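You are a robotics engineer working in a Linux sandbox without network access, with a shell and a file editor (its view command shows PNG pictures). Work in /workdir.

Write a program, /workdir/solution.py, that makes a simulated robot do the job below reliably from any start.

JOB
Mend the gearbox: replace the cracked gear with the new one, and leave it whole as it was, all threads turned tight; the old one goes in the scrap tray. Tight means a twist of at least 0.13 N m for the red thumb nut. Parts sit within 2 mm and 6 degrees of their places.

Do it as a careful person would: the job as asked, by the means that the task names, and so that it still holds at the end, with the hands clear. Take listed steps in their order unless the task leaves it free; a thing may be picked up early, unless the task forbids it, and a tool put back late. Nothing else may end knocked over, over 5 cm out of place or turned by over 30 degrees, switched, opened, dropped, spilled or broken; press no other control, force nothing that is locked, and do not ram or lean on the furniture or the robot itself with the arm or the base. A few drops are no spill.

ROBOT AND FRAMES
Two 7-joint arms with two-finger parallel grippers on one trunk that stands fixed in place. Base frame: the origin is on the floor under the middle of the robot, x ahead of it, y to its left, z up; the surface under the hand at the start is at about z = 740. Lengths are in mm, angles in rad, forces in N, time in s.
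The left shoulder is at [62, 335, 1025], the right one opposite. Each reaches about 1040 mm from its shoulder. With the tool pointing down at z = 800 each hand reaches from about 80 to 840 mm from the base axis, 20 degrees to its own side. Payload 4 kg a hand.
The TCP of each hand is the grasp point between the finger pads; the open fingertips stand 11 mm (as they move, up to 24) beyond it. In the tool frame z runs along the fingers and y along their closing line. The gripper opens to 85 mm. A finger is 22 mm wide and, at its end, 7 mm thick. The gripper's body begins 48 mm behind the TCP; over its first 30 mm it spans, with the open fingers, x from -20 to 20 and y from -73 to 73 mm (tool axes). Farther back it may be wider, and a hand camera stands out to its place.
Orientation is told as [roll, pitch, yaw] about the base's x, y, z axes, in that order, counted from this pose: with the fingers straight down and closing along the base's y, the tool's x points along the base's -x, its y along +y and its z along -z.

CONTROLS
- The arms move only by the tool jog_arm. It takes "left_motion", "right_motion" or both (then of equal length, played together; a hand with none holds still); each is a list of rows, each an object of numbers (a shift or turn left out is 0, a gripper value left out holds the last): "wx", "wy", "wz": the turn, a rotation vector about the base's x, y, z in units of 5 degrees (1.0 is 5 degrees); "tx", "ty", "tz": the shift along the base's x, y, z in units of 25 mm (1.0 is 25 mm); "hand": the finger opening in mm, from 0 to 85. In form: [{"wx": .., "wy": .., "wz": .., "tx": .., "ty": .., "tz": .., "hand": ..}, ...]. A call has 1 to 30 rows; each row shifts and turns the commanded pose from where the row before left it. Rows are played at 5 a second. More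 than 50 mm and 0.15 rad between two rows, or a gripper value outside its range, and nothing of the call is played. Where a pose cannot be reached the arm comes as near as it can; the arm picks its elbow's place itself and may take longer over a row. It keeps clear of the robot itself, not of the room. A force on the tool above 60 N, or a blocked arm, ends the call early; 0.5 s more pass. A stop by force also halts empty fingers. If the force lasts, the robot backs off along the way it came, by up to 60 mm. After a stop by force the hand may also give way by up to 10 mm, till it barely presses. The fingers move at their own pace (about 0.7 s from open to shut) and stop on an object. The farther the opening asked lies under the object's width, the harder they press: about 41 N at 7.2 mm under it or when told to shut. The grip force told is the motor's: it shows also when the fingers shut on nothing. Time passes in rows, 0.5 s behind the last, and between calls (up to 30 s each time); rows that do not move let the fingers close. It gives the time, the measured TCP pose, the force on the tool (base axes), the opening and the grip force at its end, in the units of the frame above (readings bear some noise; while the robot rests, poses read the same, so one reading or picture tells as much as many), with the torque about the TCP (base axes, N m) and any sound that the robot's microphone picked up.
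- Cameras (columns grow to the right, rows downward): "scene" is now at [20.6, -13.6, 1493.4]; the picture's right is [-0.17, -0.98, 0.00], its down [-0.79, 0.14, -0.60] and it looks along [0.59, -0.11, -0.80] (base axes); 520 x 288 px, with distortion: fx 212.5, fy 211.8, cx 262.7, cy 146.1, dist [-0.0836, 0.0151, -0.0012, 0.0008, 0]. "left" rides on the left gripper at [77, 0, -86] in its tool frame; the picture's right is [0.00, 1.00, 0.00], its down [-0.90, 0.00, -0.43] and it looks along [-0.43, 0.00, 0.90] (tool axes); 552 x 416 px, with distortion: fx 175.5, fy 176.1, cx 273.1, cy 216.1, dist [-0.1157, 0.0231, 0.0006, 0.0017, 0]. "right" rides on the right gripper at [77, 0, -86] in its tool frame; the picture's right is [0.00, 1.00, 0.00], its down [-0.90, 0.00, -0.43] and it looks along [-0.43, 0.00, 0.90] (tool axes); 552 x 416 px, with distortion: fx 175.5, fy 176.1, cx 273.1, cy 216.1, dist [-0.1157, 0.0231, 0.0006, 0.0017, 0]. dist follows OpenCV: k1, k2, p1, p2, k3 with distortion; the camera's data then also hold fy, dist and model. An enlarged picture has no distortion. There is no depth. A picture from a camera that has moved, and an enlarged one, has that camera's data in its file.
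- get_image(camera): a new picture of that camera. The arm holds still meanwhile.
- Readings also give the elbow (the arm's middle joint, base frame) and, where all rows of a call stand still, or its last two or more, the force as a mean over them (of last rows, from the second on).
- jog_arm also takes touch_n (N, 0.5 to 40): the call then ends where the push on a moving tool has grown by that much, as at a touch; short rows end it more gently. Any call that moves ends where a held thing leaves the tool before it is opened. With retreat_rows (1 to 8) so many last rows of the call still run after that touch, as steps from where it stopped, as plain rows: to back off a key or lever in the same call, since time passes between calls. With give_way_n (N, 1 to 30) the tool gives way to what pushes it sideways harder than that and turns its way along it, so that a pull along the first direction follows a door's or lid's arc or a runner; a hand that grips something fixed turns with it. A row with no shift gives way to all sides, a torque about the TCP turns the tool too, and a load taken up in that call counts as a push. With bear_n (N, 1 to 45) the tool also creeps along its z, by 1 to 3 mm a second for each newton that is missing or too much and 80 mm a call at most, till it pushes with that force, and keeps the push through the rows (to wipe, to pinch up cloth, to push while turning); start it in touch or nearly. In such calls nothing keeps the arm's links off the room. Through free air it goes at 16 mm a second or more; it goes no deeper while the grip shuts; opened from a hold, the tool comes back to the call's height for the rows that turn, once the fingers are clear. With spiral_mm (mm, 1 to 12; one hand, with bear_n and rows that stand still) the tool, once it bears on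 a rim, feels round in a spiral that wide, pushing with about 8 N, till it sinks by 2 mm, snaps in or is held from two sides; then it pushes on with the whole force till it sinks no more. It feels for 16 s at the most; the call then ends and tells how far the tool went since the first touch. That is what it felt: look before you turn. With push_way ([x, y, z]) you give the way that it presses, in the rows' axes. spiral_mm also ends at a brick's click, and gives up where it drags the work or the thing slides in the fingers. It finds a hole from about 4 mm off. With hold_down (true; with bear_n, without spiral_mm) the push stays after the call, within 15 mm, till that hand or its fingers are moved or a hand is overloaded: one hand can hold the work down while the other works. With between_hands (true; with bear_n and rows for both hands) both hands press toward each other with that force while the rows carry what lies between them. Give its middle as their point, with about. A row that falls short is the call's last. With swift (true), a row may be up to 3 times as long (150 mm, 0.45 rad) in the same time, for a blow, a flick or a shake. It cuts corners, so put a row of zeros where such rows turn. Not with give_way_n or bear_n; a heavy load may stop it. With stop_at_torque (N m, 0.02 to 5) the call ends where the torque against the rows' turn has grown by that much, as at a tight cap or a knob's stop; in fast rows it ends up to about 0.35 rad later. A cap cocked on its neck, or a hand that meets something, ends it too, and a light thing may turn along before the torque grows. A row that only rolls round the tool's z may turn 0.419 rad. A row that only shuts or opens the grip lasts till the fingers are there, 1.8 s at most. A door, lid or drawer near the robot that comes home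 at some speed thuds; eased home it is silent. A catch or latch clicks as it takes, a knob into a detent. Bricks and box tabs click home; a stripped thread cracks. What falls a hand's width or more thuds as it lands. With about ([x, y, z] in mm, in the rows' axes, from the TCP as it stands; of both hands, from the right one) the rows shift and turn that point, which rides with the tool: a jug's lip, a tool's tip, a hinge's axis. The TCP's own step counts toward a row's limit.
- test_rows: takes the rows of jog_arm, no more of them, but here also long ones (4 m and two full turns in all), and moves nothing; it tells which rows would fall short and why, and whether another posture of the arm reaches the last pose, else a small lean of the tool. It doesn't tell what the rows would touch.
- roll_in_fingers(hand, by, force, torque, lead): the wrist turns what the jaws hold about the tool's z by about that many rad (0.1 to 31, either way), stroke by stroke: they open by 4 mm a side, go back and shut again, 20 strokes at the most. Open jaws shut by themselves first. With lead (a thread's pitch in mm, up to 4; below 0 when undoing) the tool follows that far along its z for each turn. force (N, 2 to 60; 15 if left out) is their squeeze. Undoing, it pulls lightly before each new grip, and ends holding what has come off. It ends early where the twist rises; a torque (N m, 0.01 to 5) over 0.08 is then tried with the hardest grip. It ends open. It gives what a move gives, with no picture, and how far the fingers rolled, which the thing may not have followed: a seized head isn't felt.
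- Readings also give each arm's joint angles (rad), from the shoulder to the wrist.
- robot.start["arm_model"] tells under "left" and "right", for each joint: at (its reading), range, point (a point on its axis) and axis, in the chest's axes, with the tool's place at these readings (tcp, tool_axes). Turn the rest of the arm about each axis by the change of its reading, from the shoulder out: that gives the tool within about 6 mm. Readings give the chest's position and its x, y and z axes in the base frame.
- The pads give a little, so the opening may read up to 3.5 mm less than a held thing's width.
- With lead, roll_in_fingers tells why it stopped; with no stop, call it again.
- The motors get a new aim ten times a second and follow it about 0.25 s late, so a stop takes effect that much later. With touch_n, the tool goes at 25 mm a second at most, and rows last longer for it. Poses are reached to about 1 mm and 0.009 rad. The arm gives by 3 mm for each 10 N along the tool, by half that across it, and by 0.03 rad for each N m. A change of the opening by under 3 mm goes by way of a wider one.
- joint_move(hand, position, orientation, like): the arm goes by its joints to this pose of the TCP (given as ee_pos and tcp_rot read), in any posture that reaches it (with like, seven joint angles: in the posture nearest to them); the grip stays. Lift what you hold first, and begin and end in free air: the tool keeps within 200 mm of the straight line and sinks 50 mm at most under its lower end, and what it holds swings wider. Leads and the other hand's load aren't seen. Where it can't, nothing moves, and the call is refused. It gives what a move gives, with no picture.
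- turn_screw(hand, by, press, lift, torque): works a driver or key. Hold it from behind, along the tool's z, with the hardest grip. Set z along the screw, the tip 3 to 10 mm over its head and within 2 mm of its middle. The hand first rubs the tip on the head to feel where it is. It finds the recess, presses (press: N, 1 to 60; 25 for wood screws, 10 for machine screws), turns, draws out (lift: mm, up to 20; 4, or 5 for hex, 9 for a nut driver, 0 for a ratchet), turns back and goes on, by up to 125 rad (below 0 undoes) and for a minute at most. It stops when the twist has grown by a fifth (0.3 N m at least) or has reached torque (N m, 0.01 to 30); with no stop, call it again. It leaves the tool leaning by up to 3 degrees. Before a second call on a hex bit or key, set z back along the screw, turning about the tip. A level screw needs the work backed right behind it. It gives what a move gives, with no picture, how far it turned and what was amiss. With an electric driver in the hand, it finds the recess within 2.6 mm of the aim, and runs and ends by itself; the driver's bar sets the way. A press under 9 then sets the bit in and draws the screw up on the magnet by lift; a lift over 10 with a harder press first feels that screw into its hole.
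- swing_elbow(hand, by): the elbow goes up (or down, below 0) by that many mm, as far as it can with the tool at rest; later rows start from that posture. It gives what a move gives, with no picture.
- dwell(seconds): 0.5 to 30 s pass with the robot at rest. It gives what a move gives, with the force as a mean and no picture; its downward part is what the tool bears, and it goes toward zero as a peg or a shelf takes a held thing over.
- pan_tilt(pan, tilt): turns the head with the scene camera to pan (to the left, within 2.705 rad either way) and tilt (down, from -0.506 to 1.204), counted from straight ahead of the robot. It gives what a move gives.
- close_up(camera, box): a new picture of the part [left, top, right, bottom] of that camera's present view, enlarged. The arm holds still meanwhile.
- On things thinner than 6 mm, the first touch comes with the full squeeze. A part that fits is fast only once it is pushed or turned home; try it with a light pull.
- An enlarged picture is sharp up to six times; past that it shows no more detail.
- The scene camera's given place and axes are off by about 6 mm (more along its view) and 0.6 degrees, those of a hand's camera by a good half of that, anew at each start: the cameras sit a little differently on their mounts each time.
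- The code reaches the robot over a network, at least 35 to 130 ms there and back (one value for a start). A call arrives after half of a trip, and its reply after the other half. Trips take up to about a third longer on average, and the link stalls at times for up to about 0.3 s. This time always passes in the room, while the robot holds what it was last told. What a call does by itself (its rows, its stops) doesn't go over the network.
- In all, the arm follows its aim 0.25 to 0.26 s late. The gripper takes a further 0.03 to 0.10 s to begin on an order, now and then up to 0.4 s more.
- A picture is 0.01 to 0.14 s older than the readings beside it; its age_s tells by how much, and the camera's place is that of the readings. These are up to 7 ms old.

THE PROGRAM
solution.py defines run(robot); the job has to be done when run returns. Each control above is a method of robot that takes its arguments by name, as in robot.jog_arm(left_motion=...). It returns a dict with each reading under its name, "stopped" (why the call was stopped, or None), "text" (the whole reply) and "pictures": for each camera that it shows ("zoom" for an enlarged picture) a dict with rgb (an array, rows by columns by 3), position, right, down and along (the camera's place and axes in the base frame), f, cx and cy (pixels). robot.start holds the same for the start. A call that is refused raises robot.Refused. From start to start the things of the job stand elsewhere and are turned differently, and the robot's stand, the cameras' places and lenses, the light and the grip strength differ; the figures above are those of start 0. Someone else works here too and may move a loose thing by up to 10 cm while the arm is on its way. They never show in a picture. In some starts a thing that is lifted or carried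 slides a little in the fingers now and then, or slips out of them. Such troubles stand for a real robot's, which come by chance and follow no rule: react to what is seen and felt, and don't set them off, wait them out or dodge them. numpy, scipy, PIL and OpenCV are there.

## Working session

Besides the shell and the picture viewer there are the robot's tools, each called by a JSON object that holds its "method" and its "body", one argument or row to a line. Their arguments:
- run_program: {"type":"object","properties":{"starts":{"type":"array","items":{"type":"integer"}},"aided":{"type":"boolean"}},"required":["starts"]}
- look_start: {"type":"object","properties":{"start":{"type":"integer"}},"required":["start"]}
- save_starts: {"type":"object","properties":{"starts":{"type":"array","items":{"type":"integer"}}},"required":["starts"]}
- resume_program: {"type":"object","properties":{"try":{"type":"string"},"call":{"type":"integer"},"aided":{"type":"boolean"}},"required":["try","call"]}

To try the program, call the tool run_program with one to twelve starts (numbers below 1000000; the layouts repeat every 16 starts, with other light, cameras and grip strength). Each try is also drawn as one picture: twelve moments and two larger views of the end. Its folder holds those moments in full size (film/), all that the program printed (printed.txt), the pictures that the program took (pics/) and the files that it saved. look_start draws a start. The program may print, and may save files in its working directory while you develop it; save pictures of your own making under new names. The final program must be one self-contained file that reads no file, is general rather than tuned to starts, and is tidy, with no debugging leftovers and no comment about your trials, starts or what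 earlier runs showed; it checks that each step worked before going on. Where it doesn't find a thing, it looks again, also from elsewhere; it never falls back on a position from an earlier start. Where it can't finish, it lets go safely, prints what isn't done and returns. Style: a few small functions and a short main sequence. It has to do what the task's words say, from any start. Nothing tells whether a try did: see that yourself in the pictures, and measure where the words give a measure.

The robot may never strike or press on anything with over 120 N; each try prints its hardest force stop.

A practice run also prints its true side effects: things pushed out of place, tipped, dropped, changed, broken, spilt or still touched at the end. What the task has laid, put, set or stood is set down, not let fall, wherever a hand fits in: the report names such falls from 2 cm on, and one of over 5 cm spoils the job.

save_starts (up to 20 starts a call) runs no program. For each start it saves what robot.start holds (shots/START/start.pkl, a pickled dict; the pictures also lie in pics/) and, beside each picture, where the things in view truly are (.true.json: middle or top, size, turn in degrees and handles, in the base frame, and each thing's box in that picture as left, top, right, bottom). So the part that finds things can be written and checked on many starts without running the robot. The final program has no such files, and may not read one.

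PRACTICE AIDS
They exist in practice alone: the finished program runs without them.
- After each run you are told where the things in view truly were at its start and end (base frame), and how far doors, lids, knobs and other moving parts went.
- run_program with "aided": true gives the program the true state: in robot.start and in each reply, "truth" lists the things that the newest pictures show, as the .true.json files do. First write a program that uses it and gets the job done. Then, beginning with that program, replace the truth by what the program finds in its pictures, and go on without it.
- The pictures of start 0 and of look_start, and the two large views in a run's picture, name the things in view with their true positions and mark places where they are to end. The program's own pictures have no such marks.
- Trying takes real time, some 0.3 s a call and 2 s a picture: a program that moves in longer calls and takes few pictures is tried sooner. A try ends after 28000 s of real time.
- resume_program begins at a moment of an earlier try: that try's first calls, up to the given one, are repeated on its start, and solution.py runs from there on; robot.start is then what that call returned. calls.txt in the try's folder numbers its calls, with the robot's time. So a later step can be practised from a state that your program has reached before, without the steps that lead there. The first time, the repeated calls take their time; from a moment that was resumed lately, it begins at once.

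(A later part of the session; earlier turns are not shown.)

```bash
cd /workdir && sed -n 1,520p main.py
```

```text
"""Mend the gearbox: strip it, scrap the cracked gear, fit the new one and build it up again.

The right arm does the work and its hand camera does the seeing. Lengths are in mm, angles in rad.
A part's place is the middle of its underside. The hand's yaw is 0 with its fingers closing along y;
its lean turns it about that closing line, with the wrist going away from the camera.
"""
from collections import namedtuple
from dataclasses import dataclass
from itertools import permutations, product

import cv2
import numpy as np
from scipy.optimize import least_squares
from scipy.spatial import cKDTree
from scipy.spatial.transform import Rotation

UP = np.array([0.0, 0.0, 1.0])

# The robot.
SHOULDER = np.array([62.0, -335.0, 1025.0])
WRIST, FINGERTIP, CAMERA = 309.0, 24.3, 77.0    # from the TCP
FOLDED_ARM = 256.0                              # the wrist comes no nearer to the shoulder
ROOMY = np.array([450.0, 30.0, 0.0])            # short of this, a hand that leans inward swings the elbow out
ELBOW_UP = [0.2, 0.2, 0.0, 1.5, 0.0, 1.45, -1.8]
ACROSS = np.pi / 2                              # the yaw at which the fingers close along x
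ASLANT = 2.6                                    # a yaw at which the camera stands out ahead of the hand
LEFT_REST = np.array([380.0, 420.0, 1120.0])
# The fingers, their links, the gripper, the wrist and the camera, as boxes that reach back to the arm:
# the middle and half the size along x, half the size along the closing line, and the front end.
HAND_BOXES = np.array([[0, 13, 9, -24], [0, 17, 30, 14], [0, 22, 54, 32], [0, 44, 34, 76], [-72, 32, 18, 62]])

# The bench, and heights over it.
BENCH = np.array([450.0, -100.0, 740.0])
LOOKOUTS = [(430, -70, 1060), (430, -270, 1060), (430, 110, 1060)]
OTHER_LOOKOUTS = [(540, -100, 1090), (340, -100, 1060), (360, -220, 1060), (520, -300, 1090)]
SHAFT_TOP, BAR_TOP, TRAY_FLOOR = 88.0, 90.7, 4.0
TRAVEL = 150.0                                  # of the empty hand
OVER_GEARBOX, OVER_PARTS = 114.0, 42.0          # of a carried part

# The gearbox: along its bar from the middle, aside from that toward the robot, and up from the bench.
STUD = 102.0
SHAFTS = np.array([-42.6, -4.4, 33.8])
DECK = np.array([116.0, 36.0, 35.0])            # the top corner of the plate, which stands on legs
# The outlines of what stays on it, as (along, length, breadth, height): the deck, the white gear, the posts.
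FIXTURES = [(0, 236, 77, 29), (0, 236, 77, 36), (SHAFTS[2], 55, 55, 45),
            *((along, 12, 12, height) for along in (-STUD, *SHAFTS, STUD) for height in (60, 90))]

# The thumb nuts.
LOW_YAW, STROKE = 0.55, 2.4
THREAD = 34.0                   # a nut that is home has turned in at least this far
TIGHT = 0.28                    # N m

HUES = {'red': (0, 18), 'yellow': (42, 25), 'green': (130, 35)}
OBLONG = 1.25                   # a round part that looks more oblong than this is not lying flat

Blob = namedtuple('Blob', 'centre length breadth angle')


class Mishap(Exception):
    """A step did not work."""


@dataclass(eq=False)
class Part:
    name: str
    colour: str
    length: float
    breadth: float
    rim: float                  # height of its outline as seen from above
    height: float
    width: float = 0.0          # between the fingers
    reach: float = 0.0          # height at which the fingertips end
    along: float = 0.0          # its seat, along the bar
    level: float = 0.0          # its seat, over the bench
    worn: bool = False
    seated: bool = True         # it is to be felt for on its seat first
    place: np.ndarray = None    # where it was last seen, put or lost
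    angle: float = ACROSS       # of its length; of its bore if it is toppled
    toppled: bool = False       # it lies on its side
    inverted: bool = False      # it lies upside down

    @property
    def small(self):
        return self.length < 25

    @property
    def awry(self):
        return self.toppled or self.inverted

    @property
    def span(self):
        """Between the fingers now: what lies awry is held across its outline."""
        return self.breadth - 1 if self.awry else self.width

    @property
    def opening(self):
        return self.span + 14

    @property
    def tipping(self):
        """The leans at which it is best taken and set down. They differ if it has to be tipped over."""
        if not self.awry:
            return 0.0, 0.0
        return (-0.42, 1.15) if self.small else (0.0 if self.toppled else -0.6, 1.4)


def heading(angle):
    return np.array([np.cos(angle), np.sin(angle), 0.0])


def at_height(point, z):
    return np.array([point[0], point[1], z])


def apart(a, b):
    """Distance as seen from above."""
    return np.linalg.norm(a[:2] - b[:2])


def attitude(yaw, lean=0.0):
    return Rotation.from_euler('ZY', [yaw, lean])


def outline(length, breadth, angle=0.0):
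    """Points round a level shape. The small things of the job are round and the large ones square."""
    points = np.array([heading(turn) for turn in np.arange(72) * np.pi / 36])
    if length > 100:
        points /= np.abs(points).max(1, keepdims=True)
    return attitude(angle).apply(points * [length / 2, breadth / 2, 0])


# ---------------------------------------------------------------- seeing

def colour_mask(rgb, colour):
    rgb = np.maximum(rgb, 0) + 3
    hue, saturation, value = cv2.split(cv2.cvtColor(rgb, cv2.COLOR_RGB2HSV))
    if colour in HUES:
        middle, spread = HUES[colour]
        return (np.abs((hue - middle + 180) % 360 - 180) < spread) & (saturation > 0.33)
    blueness = np.uint8(100 * np.clip(np.log(rgb[..., 2] / rgb[..., 0]) + 0.3, 0, 1)) * (value > 25)
    mat = blueness > cv2.threshold(blueness[blueness > 0], 0, 1, cv2.THRESH_OTSU)[0]
    return mat if colour == 'mat' else ~mat & (saturation < 0.33)


def morph(mask, operation, size):
    disc = cv2.getStructuringElement(cv2.MORPH_ELLIPSE, (size, size))
    return cv2.morphologyEx(mask.astype(np.uint8), operation, disc)


def contours(mask):
    return cv2.findContours(mask, cv2.RETR_EXTERNAL, cv2.CHAIN_APPROX_NONE)[0]


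def solid(mask, grain):
    """The mask without its cracks, holes and specks."""
    mask = morph(mask, cv2.MORPH_CLOSE, grain)
    return morph(cv2.drawContours(mask, contours(mask), -1, 1, cv2.FILLED), cv2.MORPH_OPEN, grain)


def ring(radius):
    """The brightness slopes around a dark disc."""
    offsets = np.mgrid[-17:18, -17:18].transpose(1, 2, 0)
    distance = np.linalg.norm(offsets, axis=2, keepdims=True) + 1e-6
    weight = np.exp(-(distance - radius) ** 2 / 2)
    return (offsets / distance * weight / weight.sum()).astype(np.float32)


class View:
    """A picture and its camera, corrected by the shift and turn of the camera on its mount."""

    def __init__(self, picture, mount):
        self.picture = picture
        axes = np.column_stack([picture['right'], picture['down'], picture['along']])
        self.origin = picture['position'] + axes @ mount[:3]
        self.axes = axes @ Rotation.from_rotvec(mount[3:]).as_matrix()

    def project(self, points):
        lens = self.picture
        local = (points - self.origin) @ self.axes
        flat = local[..., :2] / np.maximum(local[..., 2:], 1)
        if 'dist' in lens:
            square = (flat ** 2).sum(-1, keepdims=True)
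            flat = flat * (1 + lens['dist'][0] * square + lens['dist'][1] * square ** 2)
        return flat * [lens['f'], lens.get('fy', lens['f'])] + [lens['cx'], lens['cy']]

    def colours(self, points):
        pixels = self.project(points).astype(np.float32)
        return cv2.remap(self.picture['rgb'].astype(np.float32), pixels, None, cv2.INTER_CUBIC)

    def around(self, centre, radius):
        """The colours on a level circle."""
        return self.colours(centre + radius * outline(2, 2)[None])

    def plan(self, centre, half, step):
        """The colours on a level square around centre, and the points that they belong to."""
        ticks = np.arange(-half, half, step)
        points = np.dstack(np.meshgrid(ticks, ticks, 0.0, indexing='ij')) + centre
        return self.colours(points), points

    def blobs(self, colour, centre, half, step, grain=0):
        """The patches of one colour on that square; with a grain, as solid shapes."""
        rgb, points = self.plan(centre, half, step)
        mask = morph(colour_mask(rgb, colour), cv2.MORPH_OPEN, 3)
        mask = solid(mask, grain) if grain else mask
        found = []
        for edge in cv2.findContours(mask, cv2.RETR_LIST, cv2.CHAIN_APPROX_NONE)[0]:
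            edge = edge[:, 0, ::-1].astype(np.float32) * np.float32(step)
            if cv2.contourArea(edge, oriented=True) > 20:
                moments, (_, sides, degrees) = cv2.moments(edge), cv2.minAreaRect(edge)
                middle = points[0, 0] + np.array([moments['m10'], moments['m01'], 0]) / moments['m00']
                angle = np.radians(degrees + 90 * (sides[1] > sides[0]))
                found.append(Blob(middle, max(sides) + step, min(sides) + step, angle))
        return found

    def lifted(self, blob, length):
        """A thing of that length that looks too large lies nearer to the camera, on top of something."""
        centre = self.origin + (blob.centre - self.origin) * length / blob.length
        return blob._replace(centre=centre - 4 * UP) if centre[2] > blob.centre[2] + 9 else blob

    def circles(self, centre, half, radius, tint=(1, 1, 1)):
        """The middles of the dark discs of about that radius on that square, the clearest first."""
        step = radius / 12
        rgb, points = self.plan(centre, half + 19 * step, step)
        slope = np.dstack(np.gradient(cv2.GaussianBlur(rgb @ np.float32(tint), (0, 0), 1)))
        slope /= cv2.dilate(np.linalg.norm(slope, axis=2), np.ones((7, 7)))[..., None] + 1
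        score = np.max([cv2.matchTemplate(slope, ring(size), cv2.TM_CCORR) for size in (10, 11, 12, 13, 14.3)], 0)
        peaks = (score == cv2.dilate(score, np.ones((25, 25)))) & (score > 0.42)
        found = []
        for i, j in sorted(np.argwhere(peaks[2:-2, 2:-2]), key=lambda peak: -score[tuple(peak + 2)]):
            weight = np.maximum(score[i:i + 5, j:j + 5, None] - 0.85 * score[i + 2, j + 2], 0)
            found.append((points[i + 17:i + 22, j + 17:j + 22] * weight).sum((0, 1)) / weight.sum())
        return found


def spot_gearbox(views):
    """Two red nuts with the green and the yellow gear between them: their middle and direction.

    Most views must agree on the place of each of the four; what is printed on the leaflet shifts from view to view.
    """
    def patches(colour, height, most):
        return [[blob.centre for blob in view.blobs(colour, BENCH + height * UP, 480, 1.5) if 7 < blob.length < most]
                for view in views]

    def votes(seen, place, within):
        return sum(any(apart(centre, place) < within for centre in centres) for centres in seen)

    nuts, gears, found = patches('red', 98, 42), [patches('green', 63, 75), patches('yellow', 53, 75)], []
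    for first, second in permutations(sum(nuts, []), 2):
        if abs(apart(first, second) - 2 * STUD) < 20:
            middle, axis = (first + second) / 2, (second - first) / apart(first, second)
            counts = [votes(nuts, first, 15), votes(nuts, second, 15)]
            counts += [votes(seen, middle + along * axis, 35) for seen, along in zip(gears, SHAFTS)]
            if min(counts) > len(views) / 2:
                found.append((sum(counts), middle, axis))
    return max(found, key=lambda fit: fit[0])[1:] if found else None


def shaft_holes(view, middle, axis):
    """The bar's three inner holes, in the order of the axis."""
    span = SHAFTS[2] - SHAFTS[0]
    for first, second, third in permutations(view.circles(middle, 66, 3.45)[:12], 3):
        if apart(first + third, 2 * second) < 3 and apart((third - first) / span, axis) < 0.25:
            return np.array([first, second, third])
    return None


def solve_mount(sightings, middle, axis):
    """The camera's error on its mount and the middle hole, from the holes' pixels in several pictures."""
    def misses(guess):
        mount, holes = guess[:6], guess[6:9] + np.outer([-1, 0, 1], guess[9:])
        offsets = [(View(picture, mount).project(holes) - pixels).ravel() for picture, pixels in sightings]
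        return np.concatenate(offsets + [mount[:3] / 10, mount[3:] / 0.02])

    guess = np.concatenate([np.zeros(6), middle, axis * (SHAFTS[1] - SHAFTS[0])])
    best = least_squares(misses, guess, loss='soft_l1', f_scale=0.5, x_scale='jac')
    if len(sightings) < 5 or np.median(np.abs(best.fun)) > 1:
        raise Mishap('the views of the bar do not agree')
    return best.x[:6], best.x[6:9]


def spot_bar(view, middle):
    """The loose bar, by its row of five holes."""
    holes, found = np.array(view.circles(middle, 160, 3.45)[:16]), []
    for first, last in permutations(holes, 2):
        centre, span, angle = (first + last) / 2, apart(first, last), np.arctan2(*(last - first)[1::-1])
        along, aside, _ = attitude(-angle).apply(holes - centre).T * 2 * STUD / span
        miss = np.median([np.hypot(along - shaft, 5 * aside).min() for shaft in SHAFTS])
        if miss < 8 and -5 < span - 2 * STUD < 45:
            found.append((miss + span / 10, Blob(centre, span, 0, angle)))
    return view.lifted(min(found, key=lambda fit: fit[0])[1], 2 * STUD) if found else None


def spot_gears(view, gear, top):
    """What may be that gear, be it flat, askew or on edge."""
    def face_up(blob):
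        pinion = view.around(blob.centre, 12).sum(2)
        level = blob.centre[2] < top[2] + 1 and blob.length <= OBLONG * blob.breadth
        return level and np.abs(np.diff(pinion)).mean() > 0.04 * pinion.mean()

    def worn(blob):
        """The old gear has a dark ring inside its teeth, but only on its upper face."""
        groove, face = (np.median(view.around(blob.centre, radius).max(2)) for radius in (21, 19))
        return groove < 0.8 * face

    blobs = [view.lifted(blob, gear.length) for blob in view.blobs(gear.colour, top, 90, 0.6, grain=9)
             if -5 < blob.length - gear.length < 16 and blob.breadth > 0.28 * blob.length]
    return [blob for blob in blobs if not face_up(blob) or worn(blob) == gear.worn]


def spot_shapes(view, part, top):
    """What has the part's colour and size; a small part may lie on its side."""
    def misfit(blob):
        return np.abs(np.subtract(shapes, (blob.breadth, blob.length))).max(1).min()

    shapes = [(part.breadth, part.length)] + part.small * [sorted((part.breadth, part.height))]
    blobs = view.blobs(part.colour, top, part.length / 2 + 60, 0.3 if part.small else 0.6, grain=9)
    return [blob for blob in blobs if misfit(blob) < 2 + 0.08 * part.length + 0.25 * apart(blob.centre, top)]


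def spot_bores(view, nut, top):
    """Nuts by their bores, which show even against the red of the tray."""
    def in_nut(centre):
        bore, face = view.around(centre, 1), view.around(centre, 6)
        return colour_mask(face, nut.colour).all() and bore.max(2).mean() < 0.5 * face.max(2).min()

    return [Blob(centre, nut.length, nut.breadth, 0.0) for centre in view.circles(top, 70, 2.7) if in_nut(centre)]


# ---------------------------------------------------------------- moving

def row(shift=(0, 0, 0), turn=(0, 0, 0)):
    values = [*np.divide(shift, 25), *np.degrees(turn) / 5]
    return {key: float(value) for key, value in zip(('tx', 'ty', 'tz', 'wx', 'wy', 'wz'), values) if value}


def spin(angle, step=0.25):
    """Rows that turn the hand about the vertical, so slowly that the elbow need not swing out to help."""
    count = int(np.ceil(abs(angle) / step))
    return [row(turn=angle / count * UP) for _ in range(count)]


def tcp_for(part, place, yaw, lean=0.0):
    """Where the TCP is while the hand holds a part that rests at that place."""
    on_edge = lean > 1.3
    reach = part.breadth / 2 if on_edge else max(part.height - 18, 1.2) if part.awry else part.reach
    fingertip = place + (reach + 11 * abs(np.sin(lean))) * UP - 5 * np.sin(lean) * heading(yaw)
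    return fingertip + FINGERTIP * attitude(yaw, lean).apply(UP)


def crowding(obstacles, part, place, yaw, lean=0.0):
    """A cost for how deeply the obstacles would reach into the hand as it opens round the part."""
    x, y, z = attitude(yaw, lean).apply(obstacles - tcp_for(part, place, yaw, lean), inverse=True).T[..., None]
    middle, half_x, half_y, front = HAND_BOXES.T
    depth = np.min([half_x - np.abs(x - middle), half_y + part.opening / 2 - np.abs(y), z - front], 0)
    return 60 * depth.max(0, initial=0).sum()


class Hand:
    """The right hand and its camera. Every move checks that the hand's load is still in it."""

    def __init__(self, robot):
        self.robot, self.reading = robot, robot.start
        self.mount = np.zeros(6)
        self.load = None
        self.first_pose = self.position, self.rotation

    @property
    def position(self):
        return np.array(self.reading['right_ee_pos'])

    @property
    def rotation(self):
        return Rotation.from_euler('xyz', self.reading['right_tcp_rot'])

    @property
    def yaw(self):
        """Counted on past half a turn, as the wrist is wound."""
        yaw, wound = self.rotation.as_euler('ZYX')[0], self.reading['right_joint angles'][6] + np.pi
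        return yaw + 2 * np.pi * round((wound - yaw) / (2 * np.pi))

    @property
    def lean(self):
        return self.rotation.as_euler('ZYX')[1]

    def holds(self, part):
        widths = np.array([part.span, part.height if part.toppled else part.span])
        return np.abs(widths - self.reading['right_grip_width']).min() < 3

    def play(self, rows, **options):
        """Runs the rows and tells whether something stopped them."""
        for first in range(0, len(rows), 30):
            self.reading = self.robot.jog_arm(right_motion=rows[first:first + 30], **options)
            if self.load and not self.holds(self.load):
                part, self.load = self.load, None
                part.place, part.inverted = at_height(self.position, part.place[2]), False
                raise Mishap(f'the {part.name} slipped out of the fingers')
            if self.reading['stopped']:
                return True
        return False

    def turns_to(self, yaw, lean):
        """The angle to spin by first, and the turn that is left after that."""
        swing = yaw - self.yaw if abs(yaw - self.yaw) > 0.1 else 0.0
        return swing, (attitude(yaw, lean) * (attitude(swing) * self.rotation).inv()).as_rotvec()

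    def go(self, position, yaw=None, lean=None, step=40, **options):
        """Spins to that yaw, then goes straight to that position. Tells whether something stopped it."""
        swing, turn = self.turns_to(self.yaw if yaw is None else yaw, self.lean if lean is None else lean)
        shift = position - self.position
        count = int(max(np.linalg.norm(shift) / step, np.linalg.norm(turn) / 0.12)) + 1
        rows = spin(swing, 0.25 if abs(self.lean) < 0.02 else 0.12) + [row(shift / count, turn / count)] * count
        return self.play(rows + [{}], **options)

    def follow(self, positions, yaw):
        """Spins to that yaw, then goes through those positions."""
        rows = spin(self.turns_to(yaw, 0.0)[0])
        for shift in np.diff([self.position, *positions], axis=0):
            count = int(np.linalg.norm(shift) / 45) + 1
            rows += [row(shift / count)] * count
        self.play(rows + [{}])

    def can_go(self, positions, yaw, lean):
        swing, turn = self.turns_to(yaw, lean)
        first, *others = np.diff([self.position, *positions], axis=0)
        rows = spin(swing) + [row(first, turn)] + [row(shift) for shift in others]
        return 'every row is in reach' in self.robot.test_rows(right_motion=rows)['text']

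    def settle(self, position, yaw, lean=0.0):
        """Goes there and works off what the arm falls short by."""
        self.go(position, yaw, lean)
        for _ in range(4):
            if np.linalg.norm(position - self.position) < 0.5:
                return
            self.play([row(np.clip(0.7 * (position - self.position), -3, 3)), {}])
        if np.linalg.norm(position - self.position) > 2:
            raise Mishap('the hand does not get to its place')

    def lower(self, position, step=5, **pose):
        """Feels its way down to that position. Gives the height at which it touched something, over it."""
        touched = self.go(position, step=step, touch_n=4, **pose)
        return max(self.position[2] - position[2], 0.01) if touched else 0.0

    def tug(self, rows):
        """Runs the rows, then tells by a light pull whether the gripped thing is fast."""
        self.play(rows + [row(4 * UP), {}, {}])
        force = self.reading.get('right_mean force', self.reading['right_contact_force'])
        fast = force[2] < -2 or self.go(self.position + 8 * UP, step=3, touch_n=8)
        if fast:
            self.play([row(-4 * UP)])
        return fast

    def grip(self, opening):
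        self.load = None
        self.play([{'hand': float(opening)}, {}, {}])

    def look(self, centre, half):
        """An enlarged picture of the level square around centre."""
        first_position, first_rotation = self.first_pose
        edge = centre + half * outline(2, 2)
        as_at_first = first_position + (first_rotation * self.rotation.inv()).apply(edge - self.position)
        whole = self.robot.start['pictures']['right']
        pixels = View(whole, self.mount).project(as_at_first)
        box = np.clip([pixels.min(0) - 3, pixels.max(0) + 3], 0, whole['rgb'].shape[1::-1])
        reply = self.robot.close_up(camera='right', box=box.astype(int).ravel().tolist())
        return View(reply['pictures']['zoom'], self.mount)

    def survey(self, lookouts):
        """Wide pictures of the bench from high up."""
        views = []
        for lookout in lookouts:
            self.go(np.array(lookout), ACROSS, 0.0)
            views.append(View(self.robot.get_image(camera='right')['pictures']['right'], self.mount))
        return views


def take_up_posture(hand):
    """Puts the left hand aside and gives the right arm a raised elbow and an unwound wrist."""
    shift = LEFT_REST - hand.reading['left_ee_pos']
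    count = int(np.linalg.norm(shift) / 40) + 1
    hand.robot.jog_arm(left_motion=[row(shift[2] / 4 * UP)] * 4 + [row(at_height(shift, 0) / count)] * count)
    hand.reading = hand.robot.swing_elbow(hand='right', by=60)
    middle = [440.0, -240.0, 1090.0]
    hand.go(np.array(middle))
    hand.reading = hand.robot.joint_move(hand='right', position=middle, orientation=[0, 0, ACROSS], like=ELBOW_UP)


# ---------------------------------------------------------------- the job

class Job:
    """The parts, what is known of the bench, and the steps of the repair."""

    def __init__(self, robot):
        self.hand = Hand(robot)
        self.nuts = [Part('thumb nut', 'red', 20, 20, 12, 12, 18.7, 2.5, along, 90) for along in (-STUD, STUD)]
        self.bar = Part('bar', 'grey', 226, 24, 8, 8, 24, 1.2, 0, 82)
        self.sleeve = Part('sleeve', 'yellow', 12, 12, 19, 19, 12, 3.2, SHAFTS[1], 63)
        self.green = Part('green gear', 'green', 55, 55, 8, 27, 20, 10.2, SHAFTS[0], 55)
        self.cracked = Part('cracked gear', 'yellow', 55, 55, 8, 18, 27, 9.2, SHAFTS[1], 45, worn=True)
        self.new = Part('new gear', 'yellow', 55, 55, 8, 18, 27, 9.2, SHAFTS[1], 45, seated=False)
        self.tray = Part('scrap tray', 'red', 120, 120, 28, 28, seated=False)
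        self.gears = [self.green, self.cracked, self.new]
        self.parts = [*self.nuts, self.bar, self.sleeve, *self.gears, self.tray]
        self.origin, self.yaw = BENCH, ACROSS   # the gearbox's middle on the bench, and its direction
        self.taken = self.backdrop = None       # where the mat is not free, and where tall things stand on it
        self.walls = None                       # the near sides and the tops of these
        self.tilt = 0.0                         # the lean at which the hand's load is to be set down

    def seat(self, part):
        return self.origin + part.along * heading(self.yaw) + part.level * UP

    def local(self, points):
        """Along, aside and up, in the gearbox's axes."""
        return attitude(-self.yaw).apply(points - self.origin).T

    def over(self, point):
        return at_height(point, self.origin[2] + TRAVEL)

    def rise(self, level=TRAVEL):
        """Draws the hand away from the deck's edge, lifts it to that height over the bench and sets it upright."""
        hand = self.hand
```

```bash
cd /workdir && sed -n 520,960p main.py
```

```text
        hand = self.hand
        along, aside, height = self.local(hand.position - FINGERTIP * hand.rotation.apply(UP))
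        overlap = DECK[1] + max(hand.load.breadth / 2 + 4 if hand.load else 0, 16) - abs(aside)
        if overlap > 0 and height < DECK[2] - 5 and abs(along) < DECK[0]:
            away = np.sign(aside) * overlap * heading(self.yaw + ACROSS)
            hand.go(hand.position + away + 2 * UP, step=5, touch_n=4)
        if hand.position[2] < self.origin[2] + level - 3:
            hand.go(at_height(hand.position, self.origin[2] + level), step=15)
        if abs(hand.lean) > 0.1 and hand.load is not self.bar:
            hand.go(hand.position, lean=0.0)

    def carry(self, part, goal, yaw, lean=0.0):
        """Takes the held part to over the goal, as low as it can go, so that it would not fall far."""
        def level(point):
            along, aside, _ = self.local(point + outline(part.length, part.breadth, yaw))
            gap = np.hypot(np.maximum(np.abs(along) - STUD, 0), aside).min()
            return np.interp(gap, [38, 75], [OVER_GEARBOX, OVER_PARTS]) + part.reach + FINGERTIP

        hand = self.hand
        if max(abs(lean), abs(hand.lean), abs(yaw - hand.yaw) * (part is self.bar)) > 0.1:
            self.rise()
            hand.go(self.over(goal), yaw, lean)
        else:
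            self.rise(level(hand.position))
            path = np.linspace(hand.position, goal, int(apart(hand.position, goal) / 30) + 2)[1:]
            hand.follow([at_height(point, self.origin[2] + level(point)) for point in path], yaw)

    def attempt(self, step, *parts):
        """Does a step; after a mishap it frees the hand and begins the step anew."""
        for tries_left in range(11, -1, -1):
            try:
                return step(*parts)
            except Mishap as mishap:
                print(mishap)
                self.free_hand()
                if not tries_left:
                    raise

    def free_hand(self):
        """Puts down whatever the hand holds, at worst right where it is, and lifts the hand clear."""
        hand = self.hand
        for tries_left in range(3, -1, -1):
            try:
                if hand.load and tries_left:
                    self.park(hand.load)
                elif hand.load:
                    hand.load.place = at_height(hand.position, self.origin[2])
                    hand.lower(hand.load.place)
            except Mishap as mishap:
                print(mishap)
        hand.grip(np.clip(hand.reading['right_grip_width'] + 8, 26, 85))
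        self.rise()

    # Finding things

    def find_gearbox(self):
        views = self.hand.survey(LOOKOUTS)
        found = spot_gearbox(views) or spot_gearbox(views + self.hand.survey(OTHER_LOOKOUTS))
        if not found:
            raise Mishap('the gearbox is not in sight')
        middle, axis = found
        hole = self.calibrate(at_height(middle + SHAFTS[1] * axis, BENCH[2] + BAR_TOP), axis)
        self.origin, self.yaw = hole - SHAFTS[1] * axis - BAR_TOP * UP, np.arctan2(axis[1], axis[0])
        first, second = (self.nut_top(nut) for nut in self.nuts)
        if abs(apart(first, second) - 2 * STUD) > 2:
            raise Mishap('the nuts are not where the bar puts them')
        self.origin = at_height((first + second) / 2, self.origin[2])
        self.yaw = np.arctan2(*(second - first)[1::-1])
        self.map_bench([View(view.picture, self.hand.mount) for view in views])

    def calibrate(self, middle, axis):
        """Looks at the bar's holes from all round, to learn how the camera sits. Gives the middle hole."""
        sightings = []
        for yaw, lean, aside, distance in ((ACROSS, 0, 50, 170), (ACROSS, 0, 70, 85), (ACROSS, 0.4, 40, 80),
                                           (ACROSS, -0.4, 40, 80), (ACROSS, 0, 10, 70), (0.5, 0, 70, 75),
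                                           (0.5, 0, 40, 150), (2.8, 0, 40, 150), (2.8, 0, 60, 70)):
            self.hand.go(middle + attitude(yaw, lean).apply([aside, 0, distance]), yaw, lean)
            view = self.hand.look(middle, 58 if sightings else 75)
            holes = shaft_holes(view, middle, axis)
            if holes is not None:
                sightings.append((view.picture, view.project(holes)))
                middle = holes[1] if len(sightings) == 1 else middle
        self.hand.mount, hole = solve_mount(sightings, middle, axis)
        return hole

    def nut_top(self, nut):
        top = self.seat(nut) + nut.height * UP
        self.hand.go(self.over(top + 60 * heading(ACROSS)), ACROSS, 0.0)
        circles = self.hand.look(top, 25).circles(top, 10, 9.8, tint=(-1, 1, 0))
        if not circles:
            raise Mishap('a thumb nut is not on its stud')
        return circles[0]

    def map_bench(self, views):
        """Notes where the mat is free, what stands behind it and to its right, and where the loose things lie."""
        plans = [view.plan(self.origin, 520, 4) for view in views]
        points = plans[0][1].reshape(-1, 3)
        mat = np.any([morph(colour_mask(rgb, 'mat'), cv2.MORPH_OPEN, 3) for rgb, _ in plans], 0)
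        border, taken = morph(mat, cv2.MORPH_GRADIENT, 3).ravel(), morph(~mat, cv2.MORPH_OPEN, 3).ravel() > 0
        self.taken = cKDTree(points[taken])
        for part in self.parts:
            part.place, part.angle = self.seat(part), self.yaw
        for part in (self.new, self.tray):
            for blob in self.candidates(part, views)[:1]:
                part.place, part.angle = blob.centre - part.rim * UP, blob.angle
                taken &= np.abs(attitude(-part.angle).apply(points - part.place)).max(1) > part.length / 2 + 25
        along, aside, _ = self.local(points)
        tall = taken & ((aside < -52) | (along < -390))
        tall = morph(tall.reshape(mat.shape), cv2.MORPH_OPEN, 9).ravel() > 0
        self.taken, self.backdrop = cKDTree(points[taken]), cKDTree(points[tall])
        sides = [points[tall & (border > 0)][::2] + height * UP for height in (30, 120, 220)]
        self.walls = np.vstack([*sides, points[tall][::37] + 220 * UP])

    def candidates(self, part, views):
        """What the wide views show on the mat that is something like that part, the likeliest first."""
        around = (0.7 * part.length + 12) * outline(2, 2) - part.rim * UP
        blobs = [blob for view in views for blob in view.blobs(part.colour, self.origin + part.rim * UP, 500, 1.2)
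                 if 0.7 * part.length - 4 < blob.length < 1.2 * part.length + 16
                 and blob.breadth < 1.2 * part.breadth + 16
                 and np.mean(self.taken.query(blob.centre + around)[0] > 3) > 0.3]
        blobs.sort(key=lambda blob: abs(blob.breadth - part.breadth) + apart(blob.centre, part.place) / 60)
        found = []
        for blob in blobs:
            if all(apart(blob.centre, other.centre) > 20 for other in found):
                found.append(blob)
        return found[:4]

    def guesses(self, part):
        """Where to look for a part: where it was, where wide views show its like, about the deck, in the tray."""
        yield part.place
        yield from (blob.centre for blob in self.candidates(part, self.hand.survey(LOOKOUTS)))
        yield from self.origin + attitude(self.yaw).apply(list(product((0, -80, 80), (0, 140), [0])))
        yield self.tray.place
        yield from (blob.centre for blob in self.candidates(part, self.hand.survey(OTHER_LOOKOUTS)))

    def locate(self, part):
        if not any(self.close_in(part, guess) for guess in self.guesses(part)) and not self.peek(part):
            part.seated = True
            raise Mishap(f'the {part.name} is not in sight')

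    def close_in(self, part, guess):
        """Brings the camera straight over the part, if that lies near the guess, and notes how it lies."""
        def room(point):
            return self.backdrop.query(at_height(point, self.origin[2]))[0]

        for _ in range(4):
            yaws = [yaw for yaw in (ACROSS, ASLANT) if room(guess + CAMERA * heading(yaw)) > 40]
            if not yaws or room(guess) < 3:
                return False
            on_deck = part.small and np.all(np.abs(self.local(guess))[:2] < DECK[:2])
            top = at_height(guess, self.origin[2] + on_deck * DECK[2] + part.rim)
            blob = self.sight(part, top, yaws[0])
            if blob is None:
                return False
            guess = blob.centre - part.rim * UP
            if apart(guess, top) < 8:
                part.toppled = part.length < 100 and blob.length > OBLONG * blob.breadth
                part.inverted &= apart(guess, part.place) < 25
                part.place = at_height(guess, top[2] - part.rim) if part.awry else guess
                part.angle = blob.angle + ACROSS * (part.toppled and part.height < part.breadth)
                return True
        return False

    def sight(self, part, top, yaw):
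        """What is like the part and nearest to that point in a close view, but is not known as another part."""
        if part is self.bar:
            self.hand.go(self.over(top + 45 * heading(yaw)) + 40 * UP, yaw, 0.0)
            return spot_bar(self.hand.look(top, 160), top)
        self.hand.go(self.over(top + CAMERA * heading(yaw)), yaw, 0.0)
        view = self.hand.look(top, part.length / 2 + 60)
        blobs = (spot_gears if part in self.gears else spot_shapes)(view, part, top)
        blobs += spot_bores(view, part, top) if part in self.nuts else []
        twins = [other for other in self.parts if other is not part and other.colour == part.colour]
        blobs = [blob for blob in blobs if all(apart(blob.centre, twin.place) > 6 for twin in twins)]
        return min(blobs, key=lambda blob: apart(blob.centre, top), default=None)

    def peek(self, part):
        """Looks in under the deck from the front, and notes the part's place if it is there."""
        front, axis = heading(self.yaw + ACROSS), heading(self.yaw)
        edge = self.origin + DECK[1] * front + 7 * UP
        lookout = edge + 110 * front + 52 * axis + 65 * UP
        self.hand.go(self.over(lookout), self.yaw, 0.0)
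        self.hand.lower(lookout)
        blobs = [blob for centre in (edge - 48 * axis, edge + 48 * axis)
                 for blob in self.hand.look(centre, 70).blobs(part.colour, centre, 70, 0.4, grain=9)
                 if abs((blob.centre - edge) @ front) < 24 and 0.7 * part.length < blob.length < part.length + 24]
        self.rise()
        if blobs:
            part.place = max(blobs, key=lambda blob: blob.length * blob.breadth).centre - 7 * UP
            part.toppled, part.angle = part.small, self.yaw + ACROSS
        return bool(blobs)

    # Planning

    def obstacles(self, part):
        """Points on everything that the hand must keep off while it handles that part."""
        fixtures = [self.origin + along * heading(self.yaw) + height * UP + outline(length, breadth, self.yaw)
                    for along, length, breadth, height in FIXTURES]
        others = [other for other in self.parts if other is not part]
        rims = [other.place + other.rim * UP + outline(other.length, other.breadth, other.angle) for other in others]
        hubs = [other.place + other.height * UP + outline(other.width, other.width) for other in others if other.width]
        return np.vstack([self.walls, *fixtures, *rims, *hubs])

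    def way_in(self, part, place, yaw, lean):
        """The TCP's way to the part: down from above, and for the last bit along the fingers."""
        tcp = tcp_for(part, place, yaw, lean)
        near = tcp + 35 * attitude(yaw, lean).apply(UP)
        return self.over(near), near, tcp

    def choose(self, part, options):
        """Of the (cost, place, yaw, lean), a good one that leaves the hand room and that the arm can reach."""
        def total(option):
            cost, place, yaw, lean = option
            wrist = tcp_for(part, place, yaw, lean) + WRIST * attitude(yaw, lean).apply(UP)
            stretch = np.linalg.norm(wrist - SHOULDER)
            strain = 20 * max(FOLDED_ARM - stretch, 0) + abs(lean) * max(stretch - 600, 0) + 12 * abs(np.cos(yaw))
            return cost + strain + crowding(obstacles, part, place, yaw, lean)

        obstacles = self.obstacles(part)
        ranked = sorted(options, key=total)
        for _, *pose in (ranked[i * i] for i in range(50) if i * i < len(ranked)):
            if self.hand.can_go(self.way_in(part, *pose), *pose[1:]):
                return pose
        raise Mishap(f'the arm finds no way with the {part.name}')

    def grips(self, part, place):
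        """The ways to hold the part there: if toppled, best from its side; if inverted, best from beyond it."""
        def cost(yaw, lean):
            skew = abs(np.sin(yaw - part.angle)) + abs(np.sin(2 * (yaw - part.angle)))
            inward = np.maximum(-lean * heading(yaw), 0) @ np.maximum(ROOMY - place, 0)
            awkward = skew * part.toppled + 2 * (part.inverted and yaw < 3.1)
            return 150 * awkward + 200 * abs(lean - part.tipping[0]) + 2 * inward

        yaws = part.angle + np.arange(-2 * np.pi, 2 * np.pi, np.pi if part is self.bar else np.pi / 16)
        most = 5.2 if part.inverted else 3.6
        leans = np.arange(min(part.tipping[0], -0.48), 1.15, 0.06).round(2)
        return [(cost(yaw, lean), place, yaw, lean) for yaw in yaws if -0.05 < yaw < most for lean in leans]

    def free_spots(self, part):
        """Places on the mat with room for the part, at the least cost if near its seat and well clear of all else."""
        spots = self.origin + np.mgrid[-240:-89:10, -360:360:15, 0:1].reshape(3, -1).T
        spots = spots[np.hypot(*(spots - SHOULDER).T[:2]) > 345]
        edges = spots[:, None] + outline(part.length, part.breadth, self.yaw)
        others = [at_height(other.place, self.origin[2]) + scale * outline(other.length, other.breadth, other.angle)
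                  for other in self.parts if other is not part or part.toppled for scale in (1, 0.67, 0.33)]
        wide, room = (tree.query(edges)[0].min(1) for tree in (self.taken, cKDTree(np.vstack(others))))
        costs = 0.3 * np.linalg.norm(spots - self.seat(part), axis=1) - np.minimum(wide, 100) - 4 * np.minimum(room, 32)
        costs += part.awry * 2 * np.abs(spots[:, 1] + 20)   # there the arm can lean both ways
        obstacles, free = self.obstacles(part), np.flatnonzero(np.minimum(wide, room) > 15)
        return [(costs[i] + crowding(obstacles, part, spots[i], self.yaw), spots[i]) for i in free]

    # Handling

    def rake(self, bar):
        """Where the deck leaves a finger no room behind the bar, draws the bar out with the shut fingers on top."""
        along, aside, height = self.local(bar.place + outline(bar.length, bar.breadth, bar.angle))
        if height[0] < 1 and np.any((np.abs(along) < DECK[0]) & (np.abs(aside) < DECK[1] + 24)):
            hand, away = self.hand, np.sign(aside.mean()) * heading(self.yaw + ACROSS)
            spot = bar.place + max(DECK[1] + 18 - abs(aside.mean()), 0) * away
            hand.grip(0)
            hand.go(self.over(spot), self.yaw - ACROSS, 0.0)
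            hand.lower(spot + FINGERTIP * UP)
            hand.play([row(4 * away)] * 10, bear_n=8)
            self.rise()
            raise Mishap('the bar lay too near the deck')

    def grasp(self, part):
        """Grips the part on its seat or wherever it lies. Tells whether the grip is square."""
        hand, place, yaw, lean = self.hand, self.seat(part), self.yaw, 0.0
        if not part.seated:
            self.locate(part)
            if part is self.bar:
                self.rake(part)
            place, yaw, lean = self.choose(part, self.grips(part, part.place))
        above, near, tcp = self.way_in(part, place, yaw, lean)
        hand.grip(part.opening)
        if hand.go(above, yaw, lean, **({} if part.seated else {'touch_n': 6})) or hand.lower(near, yaw=yaw, lean=lean):
            raise Mishap(f'the way to the {part.name} is blocked')
        short = hand.lower(tcp, yaw=yaw, lean=lean)
        hand.settle(tcp + (short > 1) * (short + 1.5) * (near - tcp) / (near - tcp)[2], yaw, lean)
        hand.grip(0)
        if not hand.holds(part):
            part.seated, part.inverted = False, part in self.gears and not (part.seated or part.awry)
            raise Mishap(f'the fingers missed the {part.name}')
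        if part.seated and part in self.nuts:
            self.unscrew(part)
        hand.load, self.tilt = part, part.tipping[1] if part.awry and lean < part.tipping[0] + 0.1 else lean
        return short <= 1 and (part.seated or not (lean or part.awry or place[2] > self.origin[2] + 1))

    def take(self, part):
        if not self.grasp(part):
            raise Mishap(f'the {part.name} needs a fresh grip')

    def set_down(self, part, place, yaw, lean):
        hand, tcp = self.hand, tcp_for(part, place, yaw, lean)
        self.carry(part, tcp, yaw, lean)
        if hand.lower(tcp + 12 * UP, yaw=yaw, lean=lean) or hand.lower(tcp - 6 * UP, 3, yaw=yaw, lean=lean) > 12:
            self.taken = cKDTree(np.vstack([self.taken.data, place]))
            raise Mishap(f'something is in the way of the {part.name}')
        hand.grip(part.opening)
        part.place, part.angle, part.seated = place, yaw, False
        self.rise()

    def park(self, part):
        """Sets the held part down on a free spot; one that lay awry it tips over, if the grip allows."""
        if abs(self.hand.lean) > 0.1:
            self.rise()
        yaws = np.arange(0.6, 3, 0.3) if self.tilt or part.awry else [self.hand.yaw]
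        yaws = [self.yaw] if part is self.bar else yaws
        options = [(cost, spot, yaw, self.tilt) for cost, spot in self.free_spots(part) for yaw in yaws]
        self.set_down(part, *self.choose(part, options))
        part.inverted &= self.tilt < 1

    def slide_on(self, part):
        """Lowers the held part onto its seat, feeling for the shaft and rocking it till its teeth mesh."""
        hand, tcp = self.hand, tcp_for(part, self.seat(part), self.yaw)
        rock = 0.005 if part is self.bar else 0.1
        self.carry(part, tcp, self.yaw)
        hand.settle(tcp + (SHAFT_TOP - part.level + (20 if part is self.bar else 12)) * UP, self.yaw)
        for angle in [rock] * 4 + [-rock] * 7 + [None]:
            hand.lower(at_height(hand.position, tcp[2] - 7), step=3)
            gap = hand.position[2] - tcp[2]
            if -5 < gap < 1.5:
                return
            if angle is None or gap < 0:
                break
            if gap > SHAFT_TOP - part.level - 3:
                hand.play([{}] * 3, bear_n=6, spiral_mm=3)
            else:
                hand.play(spin(angle, 0.03), bear_n=4)
        raise Mishap(f'the {part.name} does not go down to its seat')

    def regrip(self, nut, yaw, turned):
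        """Opens, swings round to that yaw, and gives the rows that grip the nut, undone that far, squarely."""
        hand = self.hand
        hand.play([{'hand': 29.0}] + spin(yaw - hand.yaw))
        tcp = tcp_for(nut, self.seat(nut), yaw) + turned / (2 * np.pi) * UP
        level = (attitude(hand.yaw) * hand.rotation.inv()).as_rotvec()
        return [row(0.5 * (tcp - hand.position), 0.3 * level), {'hand': 0.0}]

    def unscrew(self, nut):
        """Turns the nut up, stroke by stroke, till it follows a light pull."""
        for stroke in range(24):
            fast = self.hand.tug(self.regrip(nut, LOW_YAW, min(stroke, 15) * STROKE) + spin(STROKE))
            if not self.hand.holds(nut):
                break
            if not fast:
                return
        raise Mishap('the thumb nut does not come off')

    def start_thread(self, nut):
        """Turns the held nut on the tip of its stud till the thread has caught."""
        hand, tcp = self.hand, tcp_for(nut, self.seat(nut), self.yaw)
        self.carry(nut, tcp, LOW_YAW + STROKE)
        for _ in range(3):
            hand.settle(tcp + 16 * UP, LOW_YAW + STROKE)
            if hand.lower(tcp, step=3) > 9:
                break
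            hand.play(spin(-STROKE), bear_n=5)
            gap = hand.position[2] - tcp[2]
            if hand.tug([]):
                hand.load = None
                return
            if gap < 1.5:
                nut.inverted = True
                raise Mishap('the thumb nut is upside down')
        raise Mishap('the thumb nut does not catch its thread')

    def screw_on(self, nut):
        """Runs the nut down in strokes, then rolls it till it has stood the full twist twice in a row."""
        hand, turned, stands = self.hand, STROKE, 0
        self.start_thread(nut)
        for _ in range(22):
            if turned < THREAD:
                rows = self.regrip(nut, LOW_YAW + STROKE, THREAD + 3 - turned)
                hand.play(rows + spin(-STROKE) + [{}], stop_at_torque=TIGHT)
                turned += (LOW_YAW + STROKE - hand.yaw) * hand.holds(nut)
        if turned < THREAD:
            raise Mishap('the thumb nut does not run down its thread')
        for _ in range(16):
            hand.play(self.regrip(nut, 2.0, 0))
            if not hand.holds(nut):
                break
            hand.reading = hand.robot.roll_in_fingers(hand='right', by=2.0, lead=1.0, force=30, torque=TIGHT)
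            stands = stands + 1 if 'rose to the torque asked for' in hand.reading['text'] else 0
            if stands == 3 or stands == 2 and hand.reading['fingers rolled'] < 0.3:
                return
        raise Mishap('the thumb nut does not get tight')

    # Steps

    def take_off(self, part):
        self.grasp(part)
        self.park(part)

    def scrap(self, gear):
        self.locate(self.tray)
        self.take(gear)
        self.set_down(gear, *self.choose(gear, self.grips(gear, self.tray.place + TRAY_FLOOR * UP)))
        self.locate(self.tray)
        self.close_in(gear, self.tray.place)
        if apart(gear.place, self.tray.place) > 42:
            raise Mishap(f'the {gear.name} is not in the tray')

    def put_on(self, part):
        self.take(part)
        part.seated = True
        if part in self.nuts:
            self.screw_on(part)
        else:
            self.slide_on(part)
        self.hand.grip(part.opening)
        part.place, part.angle = self.seat(part), self.yaw
        self.rise()


def run(robot):
    job = Job(robot)
    steps = [(job.find_gearbox,)]
    steps += [(job.take_off, part) for part in (*job.nuts, job.bar, job.sleeve, job.green)]
    steps += [(job.scrap, job.cracked)]
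    steps += [(job.put_on, part) for part in (job.new, job.green, job.sleeve, job.bar, *job.nuts)]
    try:
        take_up_posture(job.hand)
        while steps:
            job.attempt(*steps[0])
            steps.pop(0)
        print('The gearbox is mended and the cracked gear lies in the scrap tray.')
    except (Mishap, robot.Refused) as reason:
        print(f'Stopped: {reason}. Not done:')
        for step, *parts in steps:
            print(' ', step.__name__.replace('_', ' '), *(part.name for part in parts))
        job.free_hand()
    job.hand.go(np.array(LOOKOUTS[0]), ACROSS, 0.0)
```

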